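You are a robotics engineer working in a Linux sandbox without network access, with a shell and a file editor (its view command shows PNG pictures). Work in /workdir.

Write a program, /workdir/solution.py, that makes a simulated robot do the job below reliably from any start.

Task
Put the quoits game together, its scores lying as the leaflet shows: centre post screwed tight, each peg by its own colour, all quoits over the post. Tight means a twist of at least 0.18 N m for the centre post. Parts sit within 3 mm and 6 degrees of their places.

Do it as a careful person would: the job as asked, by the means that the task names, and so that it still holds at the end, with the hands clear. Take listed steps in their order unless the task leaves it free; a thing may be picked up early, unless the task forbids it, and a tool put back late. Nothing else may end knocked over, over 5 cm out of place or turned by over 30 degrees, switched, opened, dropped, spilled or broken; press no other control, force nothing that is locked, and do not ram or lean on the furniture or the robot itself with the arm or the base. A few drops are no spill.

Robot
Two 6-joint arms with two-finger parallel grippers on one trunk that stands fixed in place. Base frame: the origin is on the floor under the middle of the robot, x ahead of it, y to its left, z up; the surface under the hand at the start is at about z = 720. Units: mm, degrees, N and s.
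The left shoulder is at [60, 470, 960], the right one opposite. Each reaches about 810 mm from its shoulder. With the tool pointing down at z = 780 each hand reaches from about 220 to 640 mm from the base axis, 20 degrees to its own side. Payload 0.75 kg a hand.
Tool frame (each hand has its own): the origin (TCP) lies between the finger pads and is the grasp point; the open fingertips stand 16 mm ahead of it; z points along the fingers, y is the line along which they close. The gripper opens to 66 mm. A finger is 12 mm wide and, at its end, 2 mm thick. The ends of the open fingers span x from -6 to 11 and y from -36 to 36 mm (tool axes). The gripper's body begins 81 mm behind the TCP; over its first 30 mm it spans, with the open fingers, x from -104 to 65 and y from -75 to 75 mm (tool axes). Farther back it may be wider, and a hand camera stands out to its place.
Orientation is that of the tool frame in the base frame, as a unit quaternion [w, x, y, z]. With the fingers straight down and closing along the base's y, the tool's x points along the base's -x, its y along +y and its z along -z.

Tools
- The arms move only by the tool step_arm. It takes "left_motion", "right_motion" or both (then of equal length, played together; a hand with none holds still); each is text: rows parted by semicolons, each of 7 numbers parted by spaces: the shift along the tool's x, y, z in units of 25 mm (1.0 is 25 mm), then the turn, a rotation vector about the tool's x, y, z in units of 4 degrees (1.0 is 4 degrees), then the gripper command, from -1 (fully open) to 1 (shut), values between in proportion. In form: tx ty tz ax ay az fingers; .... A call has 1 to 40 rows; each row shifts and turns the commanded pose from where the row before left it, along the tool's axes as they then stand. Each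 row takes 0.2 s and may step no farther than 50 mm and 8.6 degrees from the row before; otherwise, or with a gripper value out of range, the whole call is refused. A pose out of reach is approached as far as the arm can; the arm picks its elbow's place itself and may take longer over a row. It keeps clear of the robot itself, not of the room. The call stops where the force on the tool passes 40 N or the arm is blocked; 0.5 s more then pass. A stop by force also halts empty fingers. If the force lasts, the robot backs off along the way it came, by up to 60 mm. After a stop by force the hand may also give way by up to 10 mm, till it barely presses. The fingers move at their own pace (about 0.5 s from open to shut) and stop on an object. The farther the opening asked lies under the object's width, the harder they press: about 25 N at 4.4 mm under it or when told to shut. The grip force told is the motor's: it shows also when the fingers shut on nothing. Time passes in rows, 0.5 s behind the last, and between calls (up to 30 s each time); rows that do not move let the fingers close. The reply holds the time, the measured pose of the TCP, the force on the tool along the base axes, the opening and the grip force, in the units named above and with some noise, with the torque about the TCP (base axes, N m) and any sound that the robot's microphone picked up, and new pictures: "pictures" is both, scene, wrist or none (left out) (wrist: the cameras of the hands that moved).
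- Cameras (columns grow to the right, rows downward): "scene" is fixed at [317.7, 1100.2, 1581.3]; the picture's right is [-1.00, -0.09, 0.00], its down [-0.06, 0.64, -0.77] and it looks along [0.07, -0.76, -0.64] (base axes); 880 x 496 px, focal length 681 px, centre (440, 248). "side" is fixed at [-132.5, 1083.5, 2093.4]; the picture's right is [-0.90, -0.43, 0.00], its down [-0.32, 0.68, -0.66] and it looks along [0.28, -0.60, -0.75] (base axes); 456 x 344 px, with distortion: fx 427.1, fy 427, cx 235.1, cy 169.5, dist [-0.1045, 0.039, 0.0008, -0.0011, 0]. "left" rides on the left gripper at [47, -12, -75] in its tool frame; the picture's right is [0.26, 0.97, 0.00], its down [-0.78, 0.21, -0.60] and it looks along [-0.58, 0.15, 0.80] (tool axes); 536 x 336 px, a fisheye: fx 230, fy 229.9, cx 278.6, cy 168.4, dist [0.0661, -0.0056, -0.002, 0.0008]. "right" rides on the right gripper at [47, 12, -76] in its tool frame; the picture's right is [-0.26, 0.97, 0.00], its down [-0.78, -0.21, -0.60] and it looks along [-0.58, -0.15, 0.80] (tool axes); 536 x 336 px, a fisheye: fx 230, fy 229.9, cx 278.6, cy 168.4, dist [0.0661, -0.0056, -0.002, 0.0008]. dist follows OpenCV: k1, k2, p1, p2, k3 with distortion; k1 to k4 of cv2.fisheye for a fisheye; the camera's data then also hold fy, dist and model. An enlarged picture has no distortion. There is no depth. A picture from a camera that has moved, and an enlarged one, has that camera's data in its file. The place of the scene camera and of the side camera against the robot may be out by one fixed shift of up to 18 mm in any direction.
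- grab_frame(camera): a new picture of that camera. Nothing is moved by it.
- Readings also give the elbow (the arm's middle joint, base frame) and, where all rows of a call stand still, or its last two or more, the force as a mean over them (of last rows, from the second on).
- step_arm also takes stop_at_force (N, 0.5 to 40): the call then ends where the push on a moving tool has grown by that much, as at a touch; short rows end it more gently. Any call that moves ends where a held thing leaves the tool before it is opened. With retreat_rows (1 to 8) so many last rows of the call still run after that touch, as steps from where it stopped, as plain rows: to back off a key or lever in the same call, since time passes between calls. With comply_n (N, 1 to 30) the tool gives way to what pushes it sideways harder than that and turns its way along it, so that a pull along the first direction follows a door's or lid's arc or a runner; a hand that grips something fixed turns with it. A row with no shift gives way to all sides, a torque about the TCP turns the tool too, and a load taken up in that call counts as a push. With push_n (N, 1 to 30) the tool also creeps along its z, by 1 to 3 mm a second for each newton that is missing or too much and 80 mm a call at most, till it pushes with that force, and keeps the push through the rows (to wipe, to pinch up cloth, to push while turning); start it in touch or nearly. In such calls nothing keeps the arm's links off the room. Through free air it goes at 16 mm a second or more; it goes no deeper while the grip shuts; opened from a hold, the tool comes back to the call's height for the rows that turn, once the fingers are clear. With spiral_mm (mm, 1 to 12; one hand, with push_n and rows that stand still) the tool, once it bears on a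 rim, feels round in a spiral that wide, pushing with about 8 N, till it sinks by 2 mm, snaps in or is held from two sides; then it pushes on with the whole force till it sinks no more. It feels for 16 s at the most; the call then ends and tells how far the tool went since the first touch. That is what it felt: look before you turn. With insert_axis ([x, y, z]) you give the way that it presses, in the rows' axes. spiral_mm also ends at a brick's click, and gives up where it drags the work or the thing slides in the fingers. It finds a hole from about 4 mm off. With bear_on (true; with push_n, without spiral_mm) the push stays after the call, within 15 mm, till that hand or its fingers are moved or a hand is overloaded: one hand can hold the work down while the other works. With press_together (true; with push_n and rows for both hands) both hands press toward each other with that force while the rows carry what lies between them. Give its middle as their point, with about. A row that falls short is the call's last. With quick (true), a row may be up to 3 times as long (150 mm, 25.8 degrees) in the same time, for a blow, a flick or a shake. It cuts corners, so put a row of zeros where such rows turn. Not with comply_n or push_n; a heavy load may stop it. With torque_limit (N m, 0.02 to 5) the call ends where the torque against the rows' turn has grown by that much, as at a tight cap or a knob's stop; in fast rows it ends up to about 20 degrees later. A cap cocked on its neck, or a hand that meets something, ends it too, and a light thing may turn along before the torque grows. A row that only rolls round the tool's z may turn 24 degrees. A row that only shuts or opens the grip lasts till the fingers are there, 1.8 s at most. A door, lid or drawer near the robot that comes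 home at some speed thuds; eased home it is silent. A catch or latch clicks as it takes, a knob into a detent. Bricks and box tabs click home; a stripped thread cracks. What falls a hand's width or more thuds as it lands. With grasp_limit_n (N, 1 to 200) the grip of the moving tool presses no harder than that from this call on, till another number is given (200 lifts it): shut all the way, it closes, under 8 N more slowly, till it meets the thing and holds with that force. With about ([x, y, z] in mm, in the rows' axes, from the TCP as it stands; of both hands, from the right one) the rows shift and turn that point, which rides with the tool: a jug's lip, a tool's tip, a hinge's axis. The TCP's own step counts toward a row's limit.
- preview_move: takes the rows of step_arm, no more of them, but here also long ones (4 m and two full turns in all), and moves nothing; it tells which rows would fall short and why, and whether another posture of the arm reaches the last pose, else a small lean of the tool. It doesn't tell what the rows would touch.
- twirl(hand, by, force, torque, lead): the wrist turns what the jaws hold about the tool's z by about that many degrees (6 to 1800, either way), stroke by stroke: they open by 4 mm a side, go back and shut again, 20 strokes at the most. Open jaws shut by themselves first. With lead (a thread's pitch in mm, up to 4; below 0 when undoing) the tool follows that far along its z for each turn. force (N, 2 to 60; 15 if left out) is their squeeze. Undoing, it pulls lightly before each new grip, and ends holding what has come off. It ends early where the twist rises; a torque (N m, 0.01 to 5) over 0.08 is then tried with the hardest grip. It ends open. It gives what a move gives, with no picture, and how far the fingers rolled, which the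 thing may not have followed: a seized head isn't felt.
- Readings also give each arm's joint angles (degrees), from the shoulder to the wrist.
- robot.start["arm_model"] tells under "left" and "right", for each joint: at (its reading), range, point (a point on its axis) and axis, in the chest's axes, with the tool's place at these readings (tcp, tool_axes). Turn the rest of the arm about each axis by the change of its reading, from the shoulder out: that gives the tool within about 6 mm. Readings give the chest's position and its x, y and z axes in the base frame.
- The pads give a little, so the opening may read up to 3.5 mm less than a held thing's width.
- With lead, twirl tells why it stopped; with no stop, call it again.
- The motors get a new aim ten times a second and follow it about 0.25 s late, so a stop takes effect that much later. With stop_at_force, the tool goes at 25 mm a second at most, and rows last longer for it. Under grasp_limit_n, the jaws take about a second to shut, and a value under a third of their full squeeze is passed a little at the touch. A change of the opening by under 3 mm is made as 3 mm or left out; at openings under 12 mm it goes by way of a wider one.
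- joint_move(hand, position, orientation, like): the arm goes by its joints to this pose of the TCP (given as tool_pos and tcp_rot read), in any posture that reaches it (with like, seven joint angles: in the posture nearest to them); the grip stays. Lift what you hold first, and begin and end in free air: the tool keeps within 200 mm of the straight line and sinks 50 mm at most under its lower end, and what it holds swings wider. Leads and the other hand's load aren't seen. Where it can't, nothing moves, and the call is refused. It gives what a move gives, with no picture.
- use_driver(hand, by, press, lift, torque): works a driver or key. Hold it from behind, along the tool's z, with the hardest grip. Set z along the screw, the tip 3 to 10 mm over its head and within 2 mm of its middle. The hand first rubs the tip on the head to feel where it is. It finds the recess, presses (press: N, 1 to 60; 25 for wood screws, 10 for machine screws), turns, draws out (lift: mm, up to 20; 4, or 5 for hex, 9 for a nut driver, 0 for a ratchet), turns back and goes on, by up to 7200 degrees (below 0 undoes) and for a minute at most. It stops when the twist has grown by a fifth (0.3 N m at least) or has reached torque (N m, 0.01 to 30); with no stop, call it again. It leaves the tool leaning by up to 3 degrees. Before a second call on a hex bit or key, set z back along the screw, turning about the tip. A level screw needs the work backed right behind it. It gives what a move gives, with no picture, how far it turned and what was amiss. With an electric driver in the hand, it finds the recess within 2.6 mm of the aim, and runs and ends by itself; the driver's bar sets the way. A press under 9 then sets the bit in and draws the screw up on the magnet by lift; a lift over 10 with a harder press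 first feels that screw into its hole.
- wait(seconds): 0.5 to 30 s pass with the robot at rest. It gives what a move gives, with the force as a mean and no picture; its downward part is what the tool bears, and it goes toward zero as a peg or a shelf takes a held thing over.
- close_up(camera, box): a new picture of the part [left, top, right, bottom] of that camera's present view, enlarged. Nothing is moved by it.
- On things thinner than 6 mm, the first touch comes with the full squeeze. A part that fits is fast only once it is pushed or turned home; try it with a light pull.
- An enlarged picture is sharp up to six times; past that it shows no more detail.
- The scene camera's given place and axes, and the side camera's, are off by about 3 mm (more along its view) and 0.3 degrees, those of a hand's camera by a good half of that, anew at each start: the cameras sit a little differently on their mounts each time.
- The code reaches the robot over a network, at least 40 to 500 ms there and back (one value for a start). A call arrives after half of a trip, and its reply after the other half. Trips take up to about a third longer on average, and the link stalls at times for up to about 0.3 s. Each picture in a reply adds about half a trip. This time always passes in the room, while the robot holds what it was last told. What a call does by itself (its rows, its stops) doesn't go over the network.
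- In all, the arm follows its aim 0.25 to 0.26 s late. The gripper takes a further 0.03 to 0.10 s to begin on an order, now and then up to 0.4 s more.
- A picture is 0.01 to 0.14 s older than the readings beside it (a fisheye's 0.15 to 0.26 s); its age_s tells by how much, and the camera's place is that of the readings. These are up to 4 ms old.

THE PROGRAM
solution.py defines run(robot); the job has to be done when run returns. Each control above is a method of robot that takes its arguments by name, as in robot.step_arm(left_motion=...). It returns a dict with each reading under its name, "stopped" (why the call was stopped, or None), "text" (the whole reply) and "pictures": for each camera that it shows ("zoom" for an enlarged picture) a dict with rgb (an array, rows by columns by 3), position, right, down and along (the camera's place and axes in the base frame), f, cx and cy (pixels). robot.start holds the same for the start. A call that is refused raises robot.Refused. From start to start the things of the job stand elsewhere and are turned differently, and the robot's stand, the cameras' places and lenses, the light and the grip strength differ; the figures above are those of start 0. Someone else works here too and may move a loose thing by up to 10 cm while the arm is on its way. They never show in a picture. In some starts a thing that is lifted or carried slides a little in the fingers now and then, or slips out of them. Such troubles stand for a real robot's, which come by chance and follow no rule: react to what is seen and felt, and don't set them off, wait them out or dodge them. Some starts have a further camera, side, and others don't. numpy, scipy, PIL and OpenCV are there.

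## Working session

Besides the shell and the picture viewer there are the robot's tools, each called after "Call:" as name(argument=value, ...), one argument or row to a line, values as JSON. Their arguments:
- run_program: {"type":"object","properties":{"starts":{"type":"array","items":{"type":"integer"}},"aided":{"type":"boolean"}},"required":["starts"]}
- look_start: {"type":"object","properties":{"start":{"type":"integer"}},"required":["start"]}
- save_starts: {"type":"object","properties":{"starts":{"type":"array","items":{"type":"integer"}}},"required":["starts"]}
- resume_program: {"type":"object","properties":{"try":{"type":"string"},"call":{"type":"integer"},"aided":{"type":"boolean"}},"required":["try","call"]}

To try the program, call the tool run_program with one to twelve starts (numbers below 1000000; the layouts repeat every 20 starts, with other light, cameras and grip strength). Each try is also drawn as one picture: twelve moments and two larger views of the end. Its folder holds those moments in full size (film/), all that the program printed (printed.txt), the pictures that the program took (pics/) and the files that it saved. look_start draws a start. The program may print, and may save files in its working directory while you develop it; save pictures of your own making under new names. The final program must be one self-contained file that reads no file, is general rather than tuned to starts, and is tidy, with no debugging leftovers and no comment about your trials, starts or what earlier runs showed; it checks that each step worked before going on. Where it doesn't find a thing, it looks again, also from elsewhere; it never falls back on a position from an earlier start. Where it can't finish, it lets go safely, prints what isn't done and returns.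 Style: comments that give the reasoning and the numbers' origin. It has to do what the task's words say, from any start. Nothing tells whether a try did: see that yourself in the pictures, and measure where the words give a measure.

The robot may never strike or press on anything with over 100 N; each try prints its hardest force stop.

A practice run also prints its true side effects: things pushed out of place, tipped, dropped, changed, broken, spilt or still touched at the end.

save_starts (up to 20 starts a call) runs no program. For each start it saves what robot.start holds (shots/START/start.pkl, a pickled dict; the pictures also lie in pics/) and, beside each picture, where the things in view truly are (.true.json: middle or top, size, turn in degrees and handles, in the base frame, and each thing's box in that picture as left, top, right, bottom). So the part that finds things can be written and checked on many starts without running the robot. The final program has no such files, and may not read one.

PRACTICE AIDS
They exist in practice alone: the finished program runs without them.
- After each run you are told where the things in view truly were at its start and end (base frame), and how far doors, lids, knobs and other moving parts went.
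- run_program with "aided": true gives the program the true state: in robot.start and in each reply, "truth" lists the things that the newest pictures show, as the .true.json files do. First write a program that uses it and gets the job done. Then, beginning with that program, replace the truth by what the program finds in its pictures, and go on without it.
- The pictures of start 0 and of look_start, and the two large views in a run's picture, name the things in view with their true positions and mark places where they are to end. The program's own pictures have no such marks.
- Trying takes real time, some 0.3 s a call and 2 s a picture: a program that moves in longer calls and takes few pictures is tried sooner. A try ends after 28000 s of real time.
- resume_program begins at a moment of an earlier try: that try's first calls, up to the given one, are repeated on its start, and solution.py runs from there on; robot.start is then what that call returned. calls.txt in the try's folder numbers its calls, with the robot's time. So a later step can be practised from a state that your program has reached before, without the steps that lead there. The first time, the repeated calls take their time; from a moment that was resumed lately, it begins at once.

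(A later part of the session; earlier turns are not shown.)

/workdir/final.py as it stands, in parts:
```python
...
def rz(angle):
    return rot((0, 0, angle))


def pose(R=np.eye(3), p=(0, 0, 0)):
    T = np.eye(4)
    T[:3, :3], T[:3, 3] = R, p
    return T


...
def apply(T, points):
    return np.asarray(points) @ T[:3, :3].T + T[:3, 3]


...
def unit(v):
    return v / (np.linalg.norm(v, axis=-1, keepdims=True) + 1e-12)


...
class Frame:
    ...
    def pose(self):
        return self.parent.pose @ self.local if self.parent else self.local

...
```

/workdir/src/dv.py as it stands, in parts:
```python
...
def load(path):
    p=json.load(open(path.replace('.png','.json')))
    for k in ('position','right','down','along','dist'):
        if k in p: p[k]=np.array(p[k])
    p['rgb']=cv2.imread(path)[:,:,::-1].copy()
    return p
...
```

```bash
cd /workdir; python3 - <<'E'
import numpy as np
D={120:([409,203,180],[409,203,-89],[527,202],[291,204],[410,84],[407,321]),
121:([402,190,-77],[402,189,14],[374,304],[429,75],[516,217],[287,162]),
122:([351,81,-46],[352,81,45],[269,166],[434,-4],[436,164],[268,-2]),
123:([351,82,-48],[352,82,42],[272,170],[430,-6],[439,161],[264,3]),
124:([353,113,135],[354,113,-135],[436,29],[270,197],[270,30],[438,196]),
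125:([405,167,1],[405,166,91],[288,165],[523,169],[402,285],[407,49]),
126:([364,84,-179],[363,83,-89],[482,86],[246,81],[366,-34],[361,201]),
127:([328,106,-134],[328,106,-45],[410,190],[245,22],[412,22],[244,188]),
128:([352,88,-45],[353,88,45],[269,172],[435,4],[436,171],[269,5]),
129:([395,249,46],[395,249,136],[312,165],[476,334],[309,330],[480,167]),
130:([347,108,131],[347,108,-138],[425,19],[270,197],[259,30],[436,186]),
131:([368,100,42],[368,100,133],[281,21],[455,180],[287,186],[449,14])}
for s,(l,u,*p) in D.items():
    a=np.radians(l[2]);R=np.array([[np.cos(a),-np.sin(a)],[np.sin(a),np.cos(a)]])
    e=[np.linalg.norm(np.array(q)-l[:2]-R@np.array(d)*118) for q,d in zip(p,[(-1,0),(1,0),(0,1),(0,-1)])]
    print(s,'upper yaw off',(u[2]-l[2]-90+180)%360-180,'pegs off',np.round(e,1))
E
ls runs/053_start122 runs/053_start122/film; ls shots | head -30; ls shots/0 shots/0/pics
```

```text
120 upper yaw off 1 pegs off [1.  1.  1.4 2. ]
121 upper yaw off 1 pegs off [1.8 0.5 1.1 1.5]
122 upper yaw off 1 pegs off [0.1 1.  1.  2.1]
123 upper yaw off 0 pegs off [0.3 0.3 0.3 0.7]
124 upper yaw off 0 pegs off [0.7 0.7 0.6 1.6]
125 upper yaw off 0 pegs off [1.  0.1 0.9 0.1]
126 upper yaw off 0 pegs off [0.1 0.9 0.1 1.4]
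127 upper yaw off -1 pegs off [0.9 1.4 2.2 0.9]
128 upper yaw off 0 pegs off [0.7 0.7 0.7 0.6]
129 upper yaw off 0 pegs off [1.4 1.  1.5 0.1]
130 upper yaw off 1 pegs off [0.6 0.4 1.2 0.6]
131 upper yaw off 1 pegs off [0.7 1.3 2.7 2.7]
runs/053_start122:
calls.txt
film
film.png
pics
printed.txt
solution.py

runs/053_start122/film:
00_0s.png
01_40s.png
02_82s.png
03_125s.png
04_180s.png
05_254s.png
06_317s.png
07_462s.png
08_636s.png
09_788s.png
10_923s.png
11_1070s.png
0
1
10
11
12
13
14
15
16
17
18
19
2
3
4
5
6
7
8
9
shots/0:
pics
start.pkl

shots/0/pics:
000_left.json
000_left.png
000_left.true.json
000_right.json
000_right.png
000_right.true.json
000_scene.json
000_scene.png
000_scene.true.json
000_side.json
000_side.png
000_side.true.json
```

View /workdir/runs/053_start122/film.png

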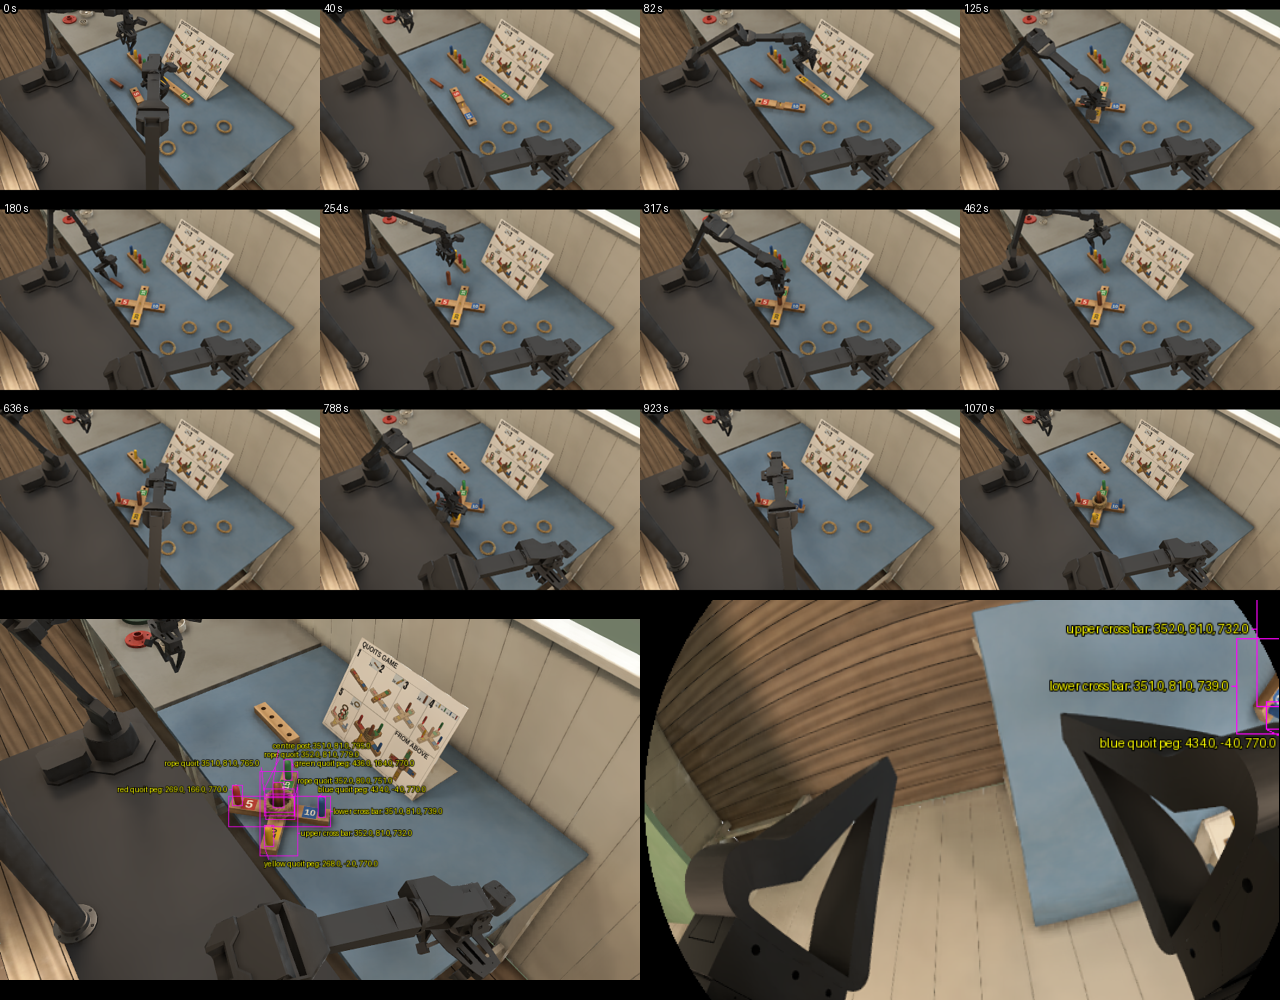

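View /workdir/runs/053_start124/film.png

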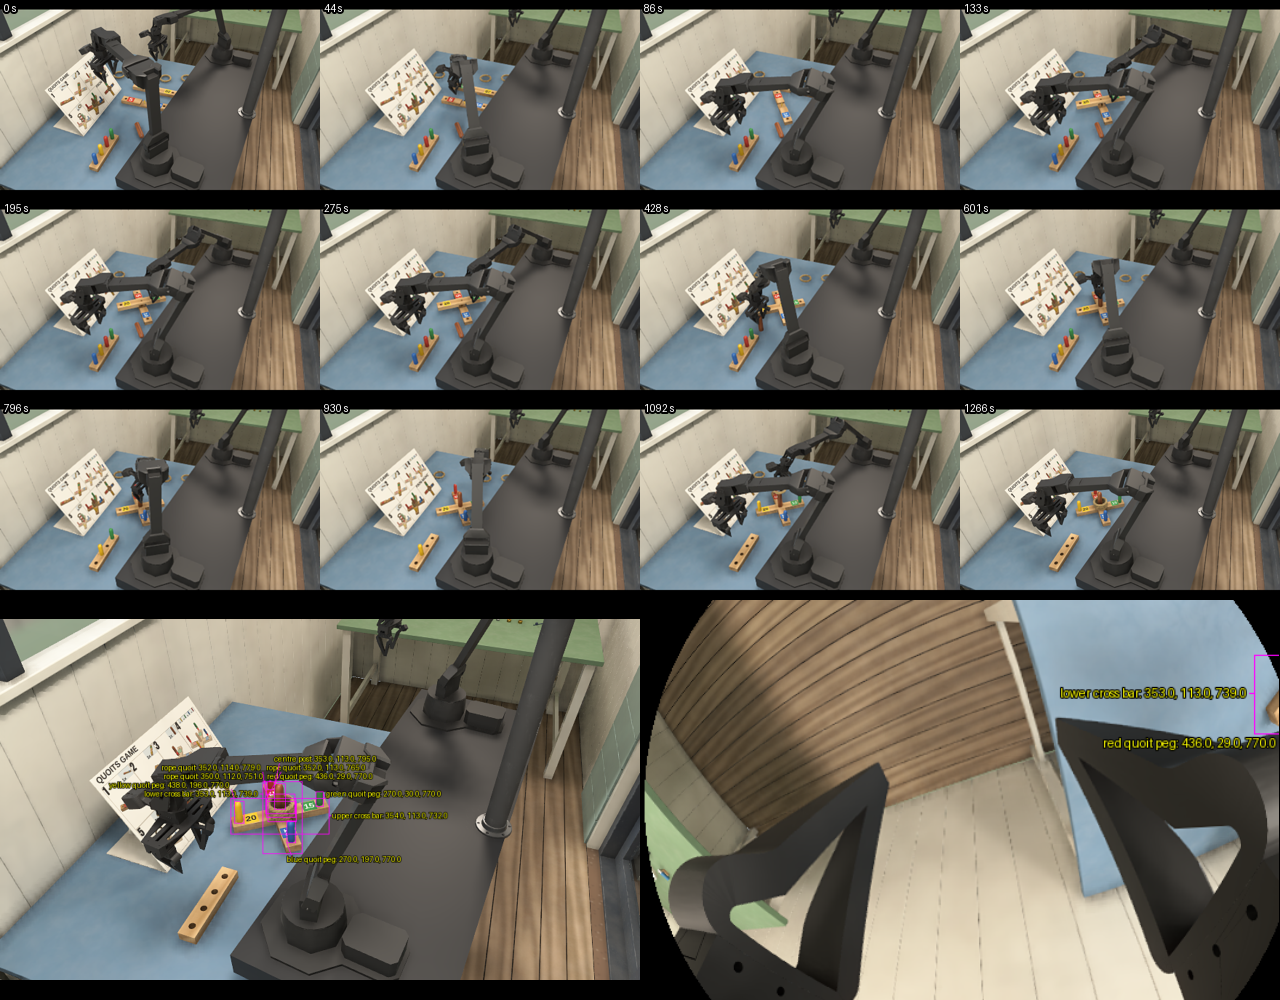

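```bash
cd /workdir; ls runs/053_start122/pics | head -30; cat runs/053_start122/pics/$(ls runs/053_start122/pics | grep json | sed -n 6p); python3 - <<'E'
import json
for s in range(20):
    found=None
    for c in ('scene','side','left','right'):
        try: d=json.load(open(f'/workdir/shots/{s}/pics/000_{c}.true.json'))
        except Exception: continue
        L=d if isinstance(d,list) else d.get('things',d)
        for t in L:
            if 'leaflet' in str(t.get('name','')): found=t
    print(s,found)
E
```

```text
000_left.json
000_left.png
000_right.json
000_right.png
000_scene.json
000_scene.png
000_side.json
000_side.png
002_right.json
002_right.png
005_right.json
005_right.png
007_right.json
007_right.png
010_right.json
010_right.png
014_left.json
014_left.png
016_left.json
016_left.png
019_left.json
019_left.png
021_left.json
021_left.png
046_left.json
046_left.png
048_left.json
048_left.png
051_left.json
051_left.png
{"position": [294.8, -118.9, 1052.5], "right": [-0.0512, 0.9851, 0.1641], "down": [0.534, -0.1119, 0.8381], "along": [0.8439, 0.1305, -0.5203], "f": 230.0, "cx": 278.6, "cy": 168.4, "fy": 229.9, "dist": [0.0661, -0.0056, -0.002, 0.0008], "model": "fisheye", "age_s": 0.179}0 None
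1 {'name': 'leaflet', 'centre': [721.0, 145.0, 853.0], 'size': [420.0, 193.0, 265.0], 'yaw': -86.0, 'tilt': 0, 'foot_top_z': [720.0, 985.0], 'box': [329, 173, 517, 344]}
2 None
3 None
4 {'name': 'leaflet', 'centre': [626.0, 228.0, 853.0], 'size': [420.0, 193.0, 265.0], 'yaw': -84.0, 'tilt': 0, 'foot_top_z': [720.0, 985.0], 'box': [319, 78, 514, 349]}
5 None
6 None
7 {'name': 'leaflet', 'centre': [655.0, 144.0, 853.0], 'size': [420.0, 193.0, 265.0], 'yaw': -89.0, 'tilt': 0, 'foot_top_z': [720.0, 985.0], 'box': [301, 183, 474, 361]}
8 None
9 None
10 None
11 None
12 None
13 {'name': 'leaflet', 'centre': [644.0, 111.0, 853.0], 'size': [420.0, 193.0, 265.0], 'yaw': -99.0, 'tilt': 0, 'foot_top_z': [720.0, 985.0], 'box': [291, 150, 477, 308]}
14 {'name': 'leaflet', 'centre': [597.0, 183.0, 853.0], 'size': [420.0, 193.0, 265.0], 'yaw': -93.0, 'tilt': 0, 'foot_top_z': [720.0, 985.0], 'box': [333, 80, 519, 321]}
15 None
16 None
17 {'name': 'leaflet', 'centre': [717.0, 268.0, 853.0], 'size': [420.0, 193.0, 265.0], 'yaw': -80.0, 'tilt': 0, 'foot_top_z': [720.0, 985.0], 'box': [347, 181, 489, 323]}
18 {'name': 'leaflet', 'centre': [742.0, 113.0, 853.0], 'size': [420.0, 193.0, 265.0], 'yaw': -92.0, 'tilt': 0, 'foot_top_z': [720.0, 985.0], 'box': [291, 189, 493, 366]}
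19 {'name': 'leaflet', 'centre': [794.0, -54.0, 853.0], 'size': [420.0, 193.0, 265.0], 'yaw': -93.0, 'tilt': 0, 'foot_top_z': [720.0, 985.0], 'box': [301, 194, 487, 369]}
```

```bash
cd /workdir; grep -n -i -A14 "def leaflet_shape\|def fit_leaflet" parts/*.py | head -70; ls v | grep -i leaf
```

```text
parts/p2_shapes.py:194:def leaflet_shape():
parts/p2_shapes.py-195-    """The origin is the middle of the sheet's lower edge; the sheet leans back along +x."""
parts/p2_shapes.py-196-    shape, top = Shape(), np.array([LEAFLET_DEPTH, 0, LEAFLET_HEIGHT])
parts/p2_shapes.py-197-    face, side = unit(np.cross(top, (0, 1, 0))), np.array([0.0, LEAFLET_HALF, 0])
parts/p2_shapes.py-198-    shape.line(-side, side, face, face, top, crease="paper", step=8)
parts/p2_shapes.py-199-    for end in (-side, side):
parts/p2_shapes.py-200-        shape.line(end, end + 0.5 * top, face, face, -end, crease="paper", step=8)
parts/p2_shapes.py-201-    shape.solid([end + p for end in (-side, side) for p in (0 * top, top, top * (1, 0, 0))], spacing=60)
parts/p2_shapes.py-202-    return shape.done()
parts/p2_shapes.py-203-
parts/p2_shapes.py-204-
parts/p2_shapes.py-205-# A finger is a wedge. At its tip and then per mm back from it: its -x side, its +x side, and its
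parts/p2_shapes.py-206-# inner and outer faces (counted outward from half the opening).
parts/p2_shapes.py-207-FINGER_AT_TIP = np.array([-1.8, 7.8, 0.0, 2.8])
parts/p2_shapes.py-208-FINGER_SLOPES = np.array([-0.35, 0.21, 0.10, 0.41])
--
parts/p4_world.py:406:    def fit_leaflet(self, views):
parts/p4_world.py-407-        """Finds the leaflet, which faces the robot from behind the kit: first on a coarse grid,
parts/p4_world.py-408-        then on finer ones. views holds pairs of a picture and its camera's pose."""
parts/p4_world.py-409-        best, spans = np.array([640.0, 100.0, 0.0]), np.array([240.0, 420.0, 24.0])
parts/p4_world.py-410-        for step in (12.0, 4.0, 1.5):
parts/p4_world.py-411-            xs, ys, yaws = (np.arange(-span, span + 1e-6, size) + middle for middle, span, size
parts/p4_world.py-412-                            in zip(best, spans, (step, step, step / 3)))
parts/p4_world.py-413-            spots, middle = np.array(list(itertools.product(xs, ys, [0]))), np.array([*best[:2], 0])
parts/p4_world.py-414-            places, moves = [self.table.pose @ pose(rz(yaw), middle) for yaw in yaws], spots - middle
parts/p4_world.py-415-            scores = np.array([sum(picture.agreement(self.leaflet.shape, inv(eye) @ T, moves @ eye[:3, :3], step + 2)
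parts/p4_world.py-416-                                   for picture, eye in views) for T in places])
parts/p4_world.py-417-            turn, spot = np.unravel_index(scores.argmax(), scores.shape)
parts/p4_world.py-418-            best, spans = np.array([*spots[spot, :2], yaws[turn]]), 1.5 * np.array([step, step, step / 3])
parts/p4_world.py-419-        self.leaflet.put(self.table, pose(rz(best[2]), (*best[:2], 0)), NUDGED)
parts/p4_world.py-420-        dbg("leaflet score", scores.max() / len(views))
```

```bash
cd /workdir; grep -n "LEAFLET_" parts/p2_shapes.py | head -3; cat > src/t_leaf.py <<'E'
import sys,glob,re,json,cv2,numpy as np
sys.path.insert(0,'/workdir/src'); import core
poses={}
for d in sorted(glob.glob('/workdir/runs/0[345]*_start*')):
    try: l=next(l for l in open(d+'/dbg.txt') if l.strip().startswith('leaflet [') )
    except Exception: continue
    poses[int(d.split('start')[1])%20]=[float(x) for x in re.findall(r'-?\d+\.?\d*',l)]
runs={}
for d in sorted(glob.glob('/workdir/runs/05[23]_start*')): runs[int(d.split('start')[1])%20]=d
tiles=[]
for k in range(20):
    d=runs[k]; x,y,z,yaw=poses[k][:4]; T=core.pose(core.rz(yaw),(x,y,z))
    top=core.unit(np.array([core.LEAFLET_DEPTH,0,core.LEAFLET_HEIGHT]))
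    u,v=np.meshgrid(np.linspace(-20,-215,250),np.linspace(160,0,205))
    P=core.apply(T,u[...,None]*np.array([0,1.,0])+v[...,None]*top)
    best=None
    for j in sorted(glob.glob(d+'/pics/0[012]*_[lr]*.json')):
        c=json.load(open(j)); R=np.array([c['right'],c['down'],c['along']]); Q=(P-c['position'])@R.T
        th=np.arctan2(np.linalg.norm(Q[...,:2],axis=-1),Q[...,2]); k1,k2,k3,k4=c['dist']; td=th*(1+k1*th**2+k2*th**4+k3*th**6+k4*th**8)
        px=Q[...,:2]/np.linalg.norm(Q[...,:2],axis=-1,keepdims=True)*td[...,None]*c['f']+(c['cx'],c['cy'])
        im=cv2.remap(cv2.imread(j[:-4]+'png'),px.astype('f4'),None,cv2.INTER_CUBIC)
        vis=(im.max(2)>70).mean(); sc=vis**6*np.linalg.norm(px[0,0]-px[-1,-1])
        if best is None or sc>best[0]: best=sc,im
    im=best[1]; cv2.putText(im,d.split('_')[-1],(2,200),0,.5,(0,0,255),1); tiles.append(im)
cv2.imwrite('/workdir/v/leaflets.png',np.vstack([np.hstack(tiles[i:i+5]) for i in range(0,20,5)]))
E
python3 src/t_leaf.py
```

```text
14:LEAFLET_HALF, LEAFLET_DEPTH, LEAFLET_HEIGHT = 210.0, 193.0, 265.0
196:    shape, top = Shape(), np.array([LEAFLET_DEPTH, 0, LEAFLET_HEIGHT])
197:    face, side = unit(np.cross(top, (0, 1, 0))), np.array([0.0, LEAFLET_HALF, 0])
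```

View /workdir/v/leaflets.png

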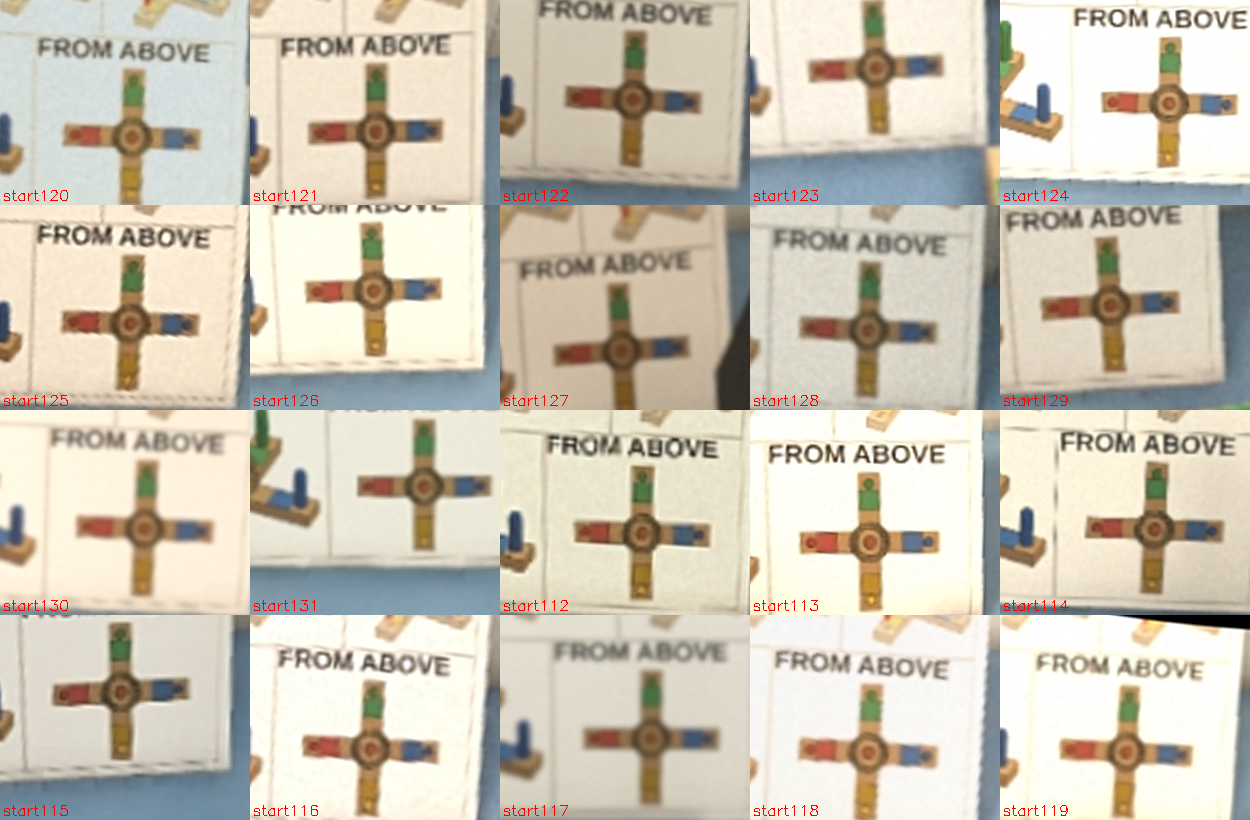

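Call:
run_program(
  starts=[132,133,134,135,136,137,138,139,142,147,149,143],
  aided=false,
)

```text
start 132: the program ran to its end; ended at 1143 s after 549 calls; force stops 0; side effects: none; picture: runs/054_start132/film.png
truly, at the start (base frame, mm): lower cross bar middle [447.0, 28.0, 739.0], turned -84.0 degrees; upper cross bar middle [507.0, -174.0, 732.0], turned 5.0 degrees; red quoit peg middle [490.0, 323.0, 772.0], turned -85.0 degrees; blue quoit peg middle [482.0, 427.0, 772.0], turned -85.0 degrees; green quoit peg middle [494.0, 272.0, 772.0], turned -85.0 degrees; yellow quoit peg middle [486.0, 375.0, 772.0], turned -85.0 degrees; rope quoit middle [355.0, -401.0, 727.0], turned 86.0 degrees; rope quoit middle [506.0, -289.0, 727.0], turned -72.0 degrees; rope quoit middle [699.0, -355.0, 727.0], turned -119.0 degrees; centre post middle [340.0, 274.0, 733.0], turned 94.0 degrees
truly, at the end (base frame, mm): lower cross bar middle [351.0, 88.0, 739.0], turned -46.0 degrees; upper cross bar middle [350.0, 88.0, 732.0], turned 44.0 degrees; red quoit peg middle [268.0, 172.0, 770.0], turned 18.0 degrees; blue quoit peg middle [433.0, 4.0, 770.0], turned -118.0 degrees; green quoit peg middle [435.0, 170.0, 770.0], turned -12.0 degrees; yellow quoit peg middle [266.0, 6.0, 770.0], turned -57.0 degrees; rope quoit middle [352.0, 87.0, 751.0], turned -125.0 degrees; rope quoit middle [352.0, 87.0, 765.0], turned 32.0 degrees; rope quoit middle [351.0, 87.0, 779.0], turned -75.0 degrees; centre post middle [351.0, 88.0, 795.0], turned 90.0 degrees
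The post took a twist of about 0.30 N m.
The game is put together.

start 133: the program ran to its end; ended at 1039 s after 535 calls; force stops 0; side effects: none; picture: runs/054_start133/film.png
truly, at the start (base frame, mm): lower cross bar middle [353.0, 237.0, 739.0], turned -11.0 degrees; upper cross bar middle [358.0, -66.0, 732.0], turned 2.0 degrees; red quoit peg middle [491.0, 403.0, 772.0], turned -91.0 degrees; blue quoit peg middle [493.0, 507.0, 772.0], turned -91.0 degrees; green quoit peg middle [490.0, 351.0, 772.0], turned -91.0 degrees; yellow quoit peg middle [492.0, 455.0, 772.0], turned -91.0 degrees; rope quoit middle [295.0, -252.0, 727.0], turned 0.0 degrees; rope quoit middle [417.0, -264.0, 727.0], turned -22.0 degrees; rope quoit middle [561.0, -226.0, 727.0], turned -95.0 degrees; centre post middle [335.0, 429.0, 733.0], turned -96.0 degrees; leaflet middle [644.0, 110.0, 853.0], turned -99.0 degrees
truly, at the end (base frame, mm): lower cross bar middle [349.0, 106.0, 739.0], turned 135.0 degrees; upper cross bar middle [349.0, 106.0, 732.0], turned -135.0 degrees; red quoit peg middle [433.0, 24.0, 771.0], turned -137.0 degrees; blue quoit peg middle [265.0, 190.0, 770.0], turned -137.0 degrees; green quoit peg middle [266.0, 23.0, 770.0], turned 132.0 degrees; yellow quoit peg middle [432.0, 190.0, 770.0], turned -46.0 degrees; rope quoit middle [347.0, 106.0, 751.0], turned 121.0 degrees; rope quoit middle [349.0, 106.0, 765.0], turned -67.0 degrees; rope quoit middle [348.0, 106.0, 779.0], turned -110.0 degrees; centre post middle [349.0, 106.0, 795.0], turned -74.0 degrees
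The post took a twist of about 0.42 N m.
The game is put together.

start 134: the program ran to its end; ended at 1275 s after 721 calls; force stops 0; side effects: none; picture: runs/054_start134/film.png
truly, at the start (base frame, mm): lower cross bar middle [310.0, 72.0, 739.0], turned -132.0 degrees; upper cross bar middle [400.0, -109.0, 732.0], turned -177.0 degrees; red quoit peg middle [431.0, 327.0, 772.0], turned -90.0 degrees; blue quoit peg middle [432.0, 431.0, 772.0], turned -90.0 degrees; green quoit peg middle [431.0, 275.0, 772.0], turned -90.0 degrees; yellow quoit peg middle [431.0, 379.0, 772.0], turned -90.0 degrees; rope quoit middle [230.0, -339.0, 727.0], turned -148.0 degrees; rope quoit middle [360.0, -223.0, 727.0], turned 179.0 degrees; rope quoit middle [493.0, -222.0, 727.0], turned 160.0 degrees; centre post middle [273.0, 370.0, 733.0], turned 109.0 degrees; leaflet middle [597.0, 183.0, 853.0], turned -93.0 degrees
truly, at the end (base frame, mm): lower cross bar middle [323.0, 154.0, 739.0], turned 88.0 degrees; upper cross bar middle [323.0, 154.0, 732.0], turned 178.0 degrees; red quoit peg middle [318.0, 37.0, 770.0], turned 28.0 degrees; blue quoit peg middle [328.0, 272.0, 770.0], turned 71.0 degrees; green quoit peg middle [432.0, 275.0, 772.0], turned 2.0 degrees; yellow quoit peg middle [441.0, 150.0, 770.0], turned 162.0 degrees; rope quoit middle [322.0, 154.0, 751.0], turned 120.0 degrees; rope quoit middle [325.0, 154.0, 765.0], turned 116.0 degrees; rope quoit middle [323.0, 154.0, 779.0], turned -113.0 degrees; centre post middle [323.0, 154.0, 795.0], turned 73.0 degrees
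upper bar: the lower bar is not where it was
upper bar: the lower bar has shifted in the fingers
green peg: the lower bar is not where it was
green peg: no arm can move the green peg
The post took a twist of about 0.35 N m.
Not done: the green peg is not in place.

start 135: the program ran to its end; ended at 1170 s after 609 calls; force stops 0; side effects: none; picture: runs/054_start135/film.png
truly, at the start (base frame, mm): lower cross bar middle [546.0, -23.0, 739.0], turned 88.0 degrees; upper cross bar middle [459.0, -223.0, 732.0], turned -177.0 degrees; red quoit peg middle [510.0, 234.0, 772.0], turned -89.0 degrees; blue quoit peg middle [508.0, 338.0, 772.0], turned -89.0 degrees; green quoit peg middle [511.0, 182.0, 772.0], turned -89.0 degrees; yellow quoit peg middle [509.0, 286.0, 772.0], turned -89.0 degrees; rope quoit middle [325.0, -463.0, 727.0], turned 33.0 degrees; rope quoit middle [336.0, -326.0, 727.0], turned -77.0 degrees; rope quoit middle [489.0, -370.0, 727.0], turned 106.0 degrees; centre post middle [379.0, 99.0, 733.0], turned -138.0 degrees
truly, at the end (base frame, mm): lower cross bar middle [325.0, 70.0, 739.0], turned 135.0 degrees; upper cross bar middle [324.0, 70.0, 732.0], turned -135.0 degrees; red quoit peg middle [409.0, -13.0, 770.0], turned -178.0 degrees; blue quoit peg middle [241.0, 152.0, 770.0], turned 30.0 degrees; green quoit peg middle [241.0, -14.0, 770.0], turned -42.0 degrees; yellow quoit peg middle [407.0, 154.0, 770.0], turned -31.0 degrees; rope quoit middle [323.0, 66.0, 751.0], turned -56.0 degrees; rope quoit middle [325.0, 69.0, 765.0], turned 119.0 degrees; rope quoit middle [326.0, 69.0, 779.0], turned -135.0 degrees; centre post middle [325.0, 70.0, 795.0], turned 79.0 degrees; ant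 moat middle [397.0, 888.0, 731.0], turned -89.0 degrees
The post took a twist of about 0.35 N m.
The game is put together.

start 136: the program ran to its end; ended at 462 s after 233 calls; force stops 0; side effects: none; picture: runs/054_start136/film.png
truly, at the start (base frame, mm): lower cross bar middle [294.0, 91.0, 739.0], turned 102.0 degrees; upper cross bar middle [497.0, 147.0, 732.0], turned -142.0 degrees; red quoit peg middle [493.0, 359.0, 772.0], turned -84.0 degrees; blue quoit peg middle [482.0, 462.0, 772.0], turned -84.0 degrees; green quoit peg middle [499.0, 307.0, 772.0], turned -84.0 degrees; yellow quoit peg middle [488.0, 411.0, 772.0], turned -84.0 degrees; rope quoit middle [310.0, -131.0, 727.0], turned 8.0 degrees; rope quoit middle [509.0, -386.0, 727.0], turned 39.0 degrees; rope quoit middle [656.0, -199.0, 727.0], turned 93.0 degrees; centre post middle [403.0, 302.0, 733.0], turned 176.0 degrees
truly, at the end (base frame, mm): lower cross bar middle [347.0, 84.0, 739.0], turned 136.0 degrees; upper cross bar middle [347.0, 85.0, 732.0], turned -134.0 degrees; red quoit peg middle [493.0, 359.0, 772.0], turned -84.0 degrees; blue quoit peg middle [482.0, 462.0, 772.0], turned -84.0 degrees; green quoit peg middle [499.0, 307.0, 772.0], turned -84.0 degrees; yellow quoit peg middle [488.0, 411.0, 772.0], turned -84.0 degrees; rope quoit middle [310.0, -131.0, 727.0], turned 8.0 degrees; rope quoit middle [509.0, -386.0, 727.0], turned 39.0 degrees; rope quoit middle [656.0, -199.0, 727.0], turned 93.0 degrees; centre post middle [297.0, 313.0, 733.0], turned -117.0 degrees
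upper bar: the upper bar is not where it was
upper bar: the left arm stopped: stopped in row 7 (left hand): the held thing left the tool; the commanded pose is now the measured one
centre post: the centre post has shifted in the fingers
Not done: the red peg is not in place; the blue peg is not in place; the green peg is not in place; the yellow peg is not in place; the centre post is not in place; the quoit 1 is not in place; the quoit 2 is not in place; the quoit 3 is not in place.

start 137: the program ran to its end; ended at 1237 s after 570 calls; force stops 0; side effects: none; picture: runs/054_start137/film.png
truly, at the start (base frame, mm): lower cross bar middle [357.0, 94.0, 739.0], turned -123.0 degrees; upper cross bar middle [517.0, 183.0, 732.0], turned 101.0 degrees; red quoit peg middle [479.0, 434.0, 772.0], turned -84.0 degrees; blue quoit peg middle [469.0, 538.0, 772.0], turned -84.0 degrees; green quoit peg middle [484.0, 383.0, 772.0], turned -84.0 degrees; yellow quoit peg middle [474.0, 486.0, 772.0], turned -84.0 degrees; rope quoit middle [327.0, -257.0, 727.0], turned 20.0 degrees; rope quoit middle [500.0, -274.0, 727.0], turned -166.0 degrees; rope quoit middle [633.0, -174.0, 727.0], turned -62.0 degrees; centre post middle [291.0, 388.0, 733.0], turned -4.0 degrees; leaflet middle [717.0, 268.0, 853.0], turned -80.0 degrees
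truly, at the end (base frame, mm): lower cross bar middle [354.0, 112.0, 739.0], turned -137.0 degrees; upper cross bar middle [354.0, 111.0, 732.0], turned -47.0 degrees; red quoit peg middle [440.0, 192.0, 770.0], turned -131.0 degrees; blue quoit peg middle [268.0, 31.0, 770.0], turned 38.0 degrees; green quoit peg middle [435.0, 26.0, 770.0], turned 146.0 degrees; yellow quoit peg middle [272.0, 197.0, 770.0], turned 143.0 degrees; rope quoit middle [355.0, 112.0, 751.0], turned -56.0 degrees; rope quoit middle [354.0, 112.0, 765.0], turned 163.0 degrees; rope quoit middle [354.0, 112.0, 779.0], turned -33.0 degrees; centre post middle [354.0, 112.0, 795.0], turned -40.0 degrees
centre post: the lower bar is not where it was
The post took a twist of about 0.29 N m.
The game is put together.

start 138: the program ran to its end; ended at 1178 s after 528 calls; force stops 0; side effects: none; picture: runs/054_start138/film.png
truly, at the start (base frame, mm): lower cross bar middle [449.0, 293.0, 739.0], turned -81.0 degrees; upper cross bar middle [575.0, -49.0, 732.0], turned 90.0 degrees; red quoit peg middle [539.0, 342.0, 772.0], turned -90.0 degrees; blue quoit peg middle [539.0, 446.0, 772.0], turned -90.0 degrees; green quoit peg middle [539.0, 290.0, 772.0], turned -90.0 degrees; yellow quoit peg middle [539.0, 394.0, 772.0], turned -90.0 degrees; rope quoit middle [391.0, -344.0, 727.0], turned 36.0 degrees; rope quoit middle [393.0, -40.0, 727.0], turned 94.0 degrees; rope quoit middle [658.0, -282.0, 727.0], turned -71.0 degrees; centre post middle [342.0, 284.0, 733.0], turned -57.0 degrees; leaflet middle [742.0, 112.0, 853.0], turned -92.0 degrees
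truly, at the end (base frame, mm): lower cross bar middle [365.0, 108.0, 739.0], turned -48.0 degrees; upper cross bar middle [365.0, 108.0, 732.0], turned 42.0 degrees; red quoit peg middle [287.0, 197.0, 770.0], turned -140.0 degrees; blue quoit peg middle [443.0, 20.0, 770.0], turned -124.0 degrees; green quoit peg middle [452.0, 188.0, 770.0], turned 179.0 degrees; yellow quoit peg middle [278.0, 29.0, 770.0], turned 132.0 degrees; rope quoit middle [365.0, 108.0, 751.0], turned 167.0 degrees; rope quoit middle [367.0, 108.0, 765.0], turned 0.0 degrees; rope quoit middle [366.0, 110.0, 779.0], turned -45.0 degrees; centre post middle [365.0, 108.0, 795.0], turned 133.0 degrees
quoit 2: the quoit 2 is not where it was
The post took a twist of about 0.31 N m.
The game is put together.

start 139: the program ran to its end; ended at 1544 s after 720 calls; force stops 0; side effects: none; picture: runs/054_start139/film.png
truly, at the start (base frame, mm): lower cross bar middle [334.0, 7.0, 739.0], turned 80.0 degrees; upper cross bar middle [566.0, -75.0, 732.0], turned 128.0 degrees; red quoit peg middle [534.0, 199.0, 772.0], turned -92.0 degrees; blue quoit peg middle [537.0, 303.0, 772.0], turned -92.0 degrees; green quoit peg middle [532.0, 147.0, 772.0], turned -92.0 degrees; yellow quoit peg middle [535.0, 251.0, 772.0], turned -92.0 degrees; rope quoit middle [307.0, -387.0, 727.0], turned 36.0 degrees; rope quoit middle [492.0, -312.0, 727.0], turned -134.0 degrees; rope quoit middle [687.0, -326.0, 727.0], turned 97.0 degrees; centre post middle [313.0, 253.0, 733.0], turned -51.0 degrees
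truly, at the end (base frame, mm): lower cross bar middle [347.0, 95.0, 739.0], turned 130.0 degrees; upper cross bar middle [347.0, 95.0, 732.0], turned -139.0 degrees; red quoit peg middle [423.0, 5.0, 770.0], turned -142.0 degrees; blue quoit peg middle [271.0, 185.0, 770.0], turned 18.0 degrees; green quoit peg middle [258.0, 18.0, 770.0], turned -46.0 degrees; yellow quoit peg middle [437.0, 172.0, 770.0], turned 178.0 degrees; rope quoit middle [344.0, 94.0, 751.0], turned -149.0 degrees; rope quoit middle [348.0, 95.0, 765.0], turned -170.0 degrees; rope quoit middle [347.0, 95.0, 779.0], turned 153.0 degrees; centre post middle [347.0, 95.0, 795.0], turned -116.0 degrees; ant moat middle [456.0, 858.0, 731.0], turned -92.0 degrees
quoit 2: the lower bar is not where it was
The post took a twist of about 0.26 N m.
The game is put together.

start 142: the program ran to its end; ended at 1237 s after 687 calls; force stops 0; side effects: none; picture: runs/054_start142/film.png
truly, at the start (base frame, mm): lower cross bar middle [362.0, 70.0, 739.0], turned -100.0 degrees; upper cross bar middle [583.0, 70.0, 732.0], turned -83.0 degrees; red quoit peg middle [539.0, 367.0, 772.0], turned -90.0 degrees; blue quoit peg middle [540.0, 471.0, 772.0], turned -90.0 degrees; green quoit peg middle [539.0, 315.0, 772.0], turned -90.0 degrees; yellow quoit peg middle [540.0, 419.0, 772.0], turned -90.0 degrees; rope quoit middle [319.0, -220.0, 727.0], turned 108.0 degrees; rope quoit middle [483.0, -191.0, 727.0], turned 55.0 degrees; rope quoit middle [636.0, -292.0, 727.0], turned 161.0 degrees; centre post middle [330.0, 311.0, 733.0], turned -77.0 degrees
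truly, at the end (base frame, mm): lower cross bar middle [349.0, 86.0, 739.0], turned -50.0 degrees; upper cross bar middle [350.0, 86.0, 732.0], turned 40.0 degrees; red quoit peg middle [274.0, 177.0, 770.0], turned -141.0 degrees; blue quoit peg middle [424.0, -5.0, 770.0], turned -129.0 degrees; green quoit peg middle [440.0, 162.0, 770.0], turned 159.0 degrees; yellow quoit peg middle [259.0, 11.0, 770.0], turned 100.0 degrees; rope quoit middle [349.0, 87.0, 751.0], turned -137.0 degrees; rope quoit middle [351.0, 87.0, 765.0], turned 19.0 degrees; rope quoit middle [349.0, 87.0, 779.0], turned -174.0 degrees; centre post middle [349.0, 86.0, 795.0], turned 85.0 degrees
yellow peg: the lower bar is not where it was
The post took a twist of about 0.26 N m.
The game is put together.

start 147: the program ran to its end; ended at 1192 s after 653 calls; force stops 0; side effects: none; picture: runs/054_start147/film.png
truly, at the start (base frame, mm): lower cross bar middle [322.0, 168.0, 739.0], turned -7.0 degrees; upper cross bar middle [372.0, -4.0, 732.0], turned 47.0 degrees; red quoit peg middle [436.0, 339.0, 772.0], turned -87.0 degrees; blue quoit peg middle [430.0, 443.0, 772.0], turned -87.0 degrees; green quoit peg middle [438.0, 287.0, 772.0], turned -87.0 degrees; yellow quoit peg middle [433.0, 391.0, 772.0], turned -87.0 degrees; rope quoit middle [254.0, -284.0, 727.0], turned 118.0 degrees; rope quoit middle [410.0, -262.0, 727.0], turned -109.0 degrees; rope quoit middle [697.0, -221.0, 727.0], turned 17.0 degrees; centre post middle [220.0, 328.0, 733.0], turned 85.0 degrees; leaflet middle [655.0, 144.0, 853.0], turned -89.0 degrees
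truly, at the end (base frame, mm): lower cross bar middle [349.0, 85.0, 739.0], turned -134.0 degrees; upper cross bar middle [350.0, 85.0, 732.0], turned -44.0 degrees; red quoit peg middle [431.0, 170.0, 770.0], turned 34.0 degrees; blue quoit peg middle [267.0, 0.0, 770.0], turned 4.0 degrees; green quoit peg middle [434.0, 3.0, 770.0], turned -134.0 degrees; yellow quoit peg middle [264.0, 167.0, 770.0], turned -45.0 degrees; rope quoit middle [350.0, 85.0, 751.0], turned 14.0 degrees; rope quoit middle [347.0, 86.0, 765.0], turned -3.0 degrees; rope quoit middle [347.0, 85.0, 779.0], turned 92.0 degrees; centre post middle [349.0, 85.0, 795.0], turned 24.0 degrees
The post took a twist of about 0.33 N m.
The game is put together.

start 149: the program ran to its end; ended at 1385 s after 638 calls; force stops 0; side effects: none; picture: runs/054_start149/film.png
truly, at the start (base frame, mm): lower cross bar middle [426.0, -50.0, 739.0], turned -57.0 degrees; upper cross bar middle [602.0, -104.0, 732.0], turned -89.0 degrees; red quoit peg middle [587.0, 251.0, 772.0], turned -96.0 degrees; blue quoit peg middle [597.0, 354.0, 772.0], turned -96.0 degrees; green quoit peg middle [583.0, 199.0, 772.0], turned -96.0 degrees; yellow quoit peg middle [592.0, 302.0, 772.0], turned -96.0 degrees; rope quoit middle [360.0, -385.0, 727.0], turned 141.0 degrees; rope quoit middle [379.0, -243.0, 727.0], turned -81.0 degrees; rope quoit middle [570.0, -350.0, 727.0], turned 105.0 degrees; centre post middle [454.0, 154.0, 733.0], turned -36.0 degrees
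truly, at the end (base frame, mm): lower cross bar middle [400.0, 225.0, 739.0], turned 46.0 degrees; upper cross bar middle [400.0, 224.0, 732.0], turned 136.0 degrees; red quoit peg middle [318.0, 140.0, 770.0], turned -144.0 degrees; blue quoit peg middle [481.0, 310.0, 770.0], turned -115.0 degrees; green quoit peg middle [315.0, 306.0, 770.0], turned 162.0 degrees; yellow quoit peg middle [485.0, 143.0, 770.0], turned -33.0 degrees; rope quoit middle [400.0, 223.0, 751.0], turned -69.0 degrees; rope quoit middle [399.0, 224.0, 765.0], turned -35.0 degrees; rope quoit middle [399.0, 225.0, 779.0], turned 137.0 degrees; centre post middle [400.0, 225.0, 795.0], turned 172.0 degrees
upper bar: the target has got out of reach
The post took a twist of about 0.32 N m.
The game is put together.

start 143: the program ran to its end; ended at 1365 s after 710 calls; force stops 0; side effects: none; picture: runs/054_start143/film.png
truly, at the start (base frame, mm): lower cross bar middle [519.0, 17.0, 739.0], turned 9.0 degrees; upper cross bar middle [552.0, -201.0, 732.0], turned -2.0 degrees; red quoit peg middle [531.0, 310.0, 772.0], turned -89.0 degrees; blue quoit peg middle [529.0, 414.0, 772.0], turned -89.0 degrees; green quoit peg middle [532.0, 258.0, 772.0], turned -89.0 degrees; yellow quoit peg middle [530.0, 362.0, 772.0], turned -89.0 degrees; rope quoit middle [324.0, -359.0, 727.0], turned 163.0 degrees; rope quoit middle [504.0, -323.0, 727.0], turned 147.0 degrees; rope quoit middle [692.0, -387.0, 727.0], turned -97.0 degrees; centre post middle [384.0, 137.0, 733.0], turned 51.0 degrees
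truly, at the end (base frame, mm): lower cross bar middle [350.0, 82.0, 739.0], turned -49.0 degrees; upper cross bar middle [350.0, 82.0, 732.0], turned 42.0 degrees; red quoit peg middle [272.0, 171.0, 770.0], turned 29.0 degrees; blue quoit peg middle [427.0, -7.0, 770.0], turned -36.0 degrees; green quoit peg middle [437.0, 161.0, 770.0], turned 158.0 degrees; yellow quoit peg middle [262.0, 3.0, 770.0], turned 129.0 degrees; rope quoit middle [351.0, 82.0, 751.0], turned 84.0 degrees; rope quoit middle [349.0, 83.0, 765.0], turned -111.0 degrees; rope quoit middle [351.0, 83.0, 779.0], turned -56.0 degrees; centre post middle [350.0, 82.0, 795.0], turned -75.0 degrees
The post took a twist of about 0.31 N m.
The game is put together.
```

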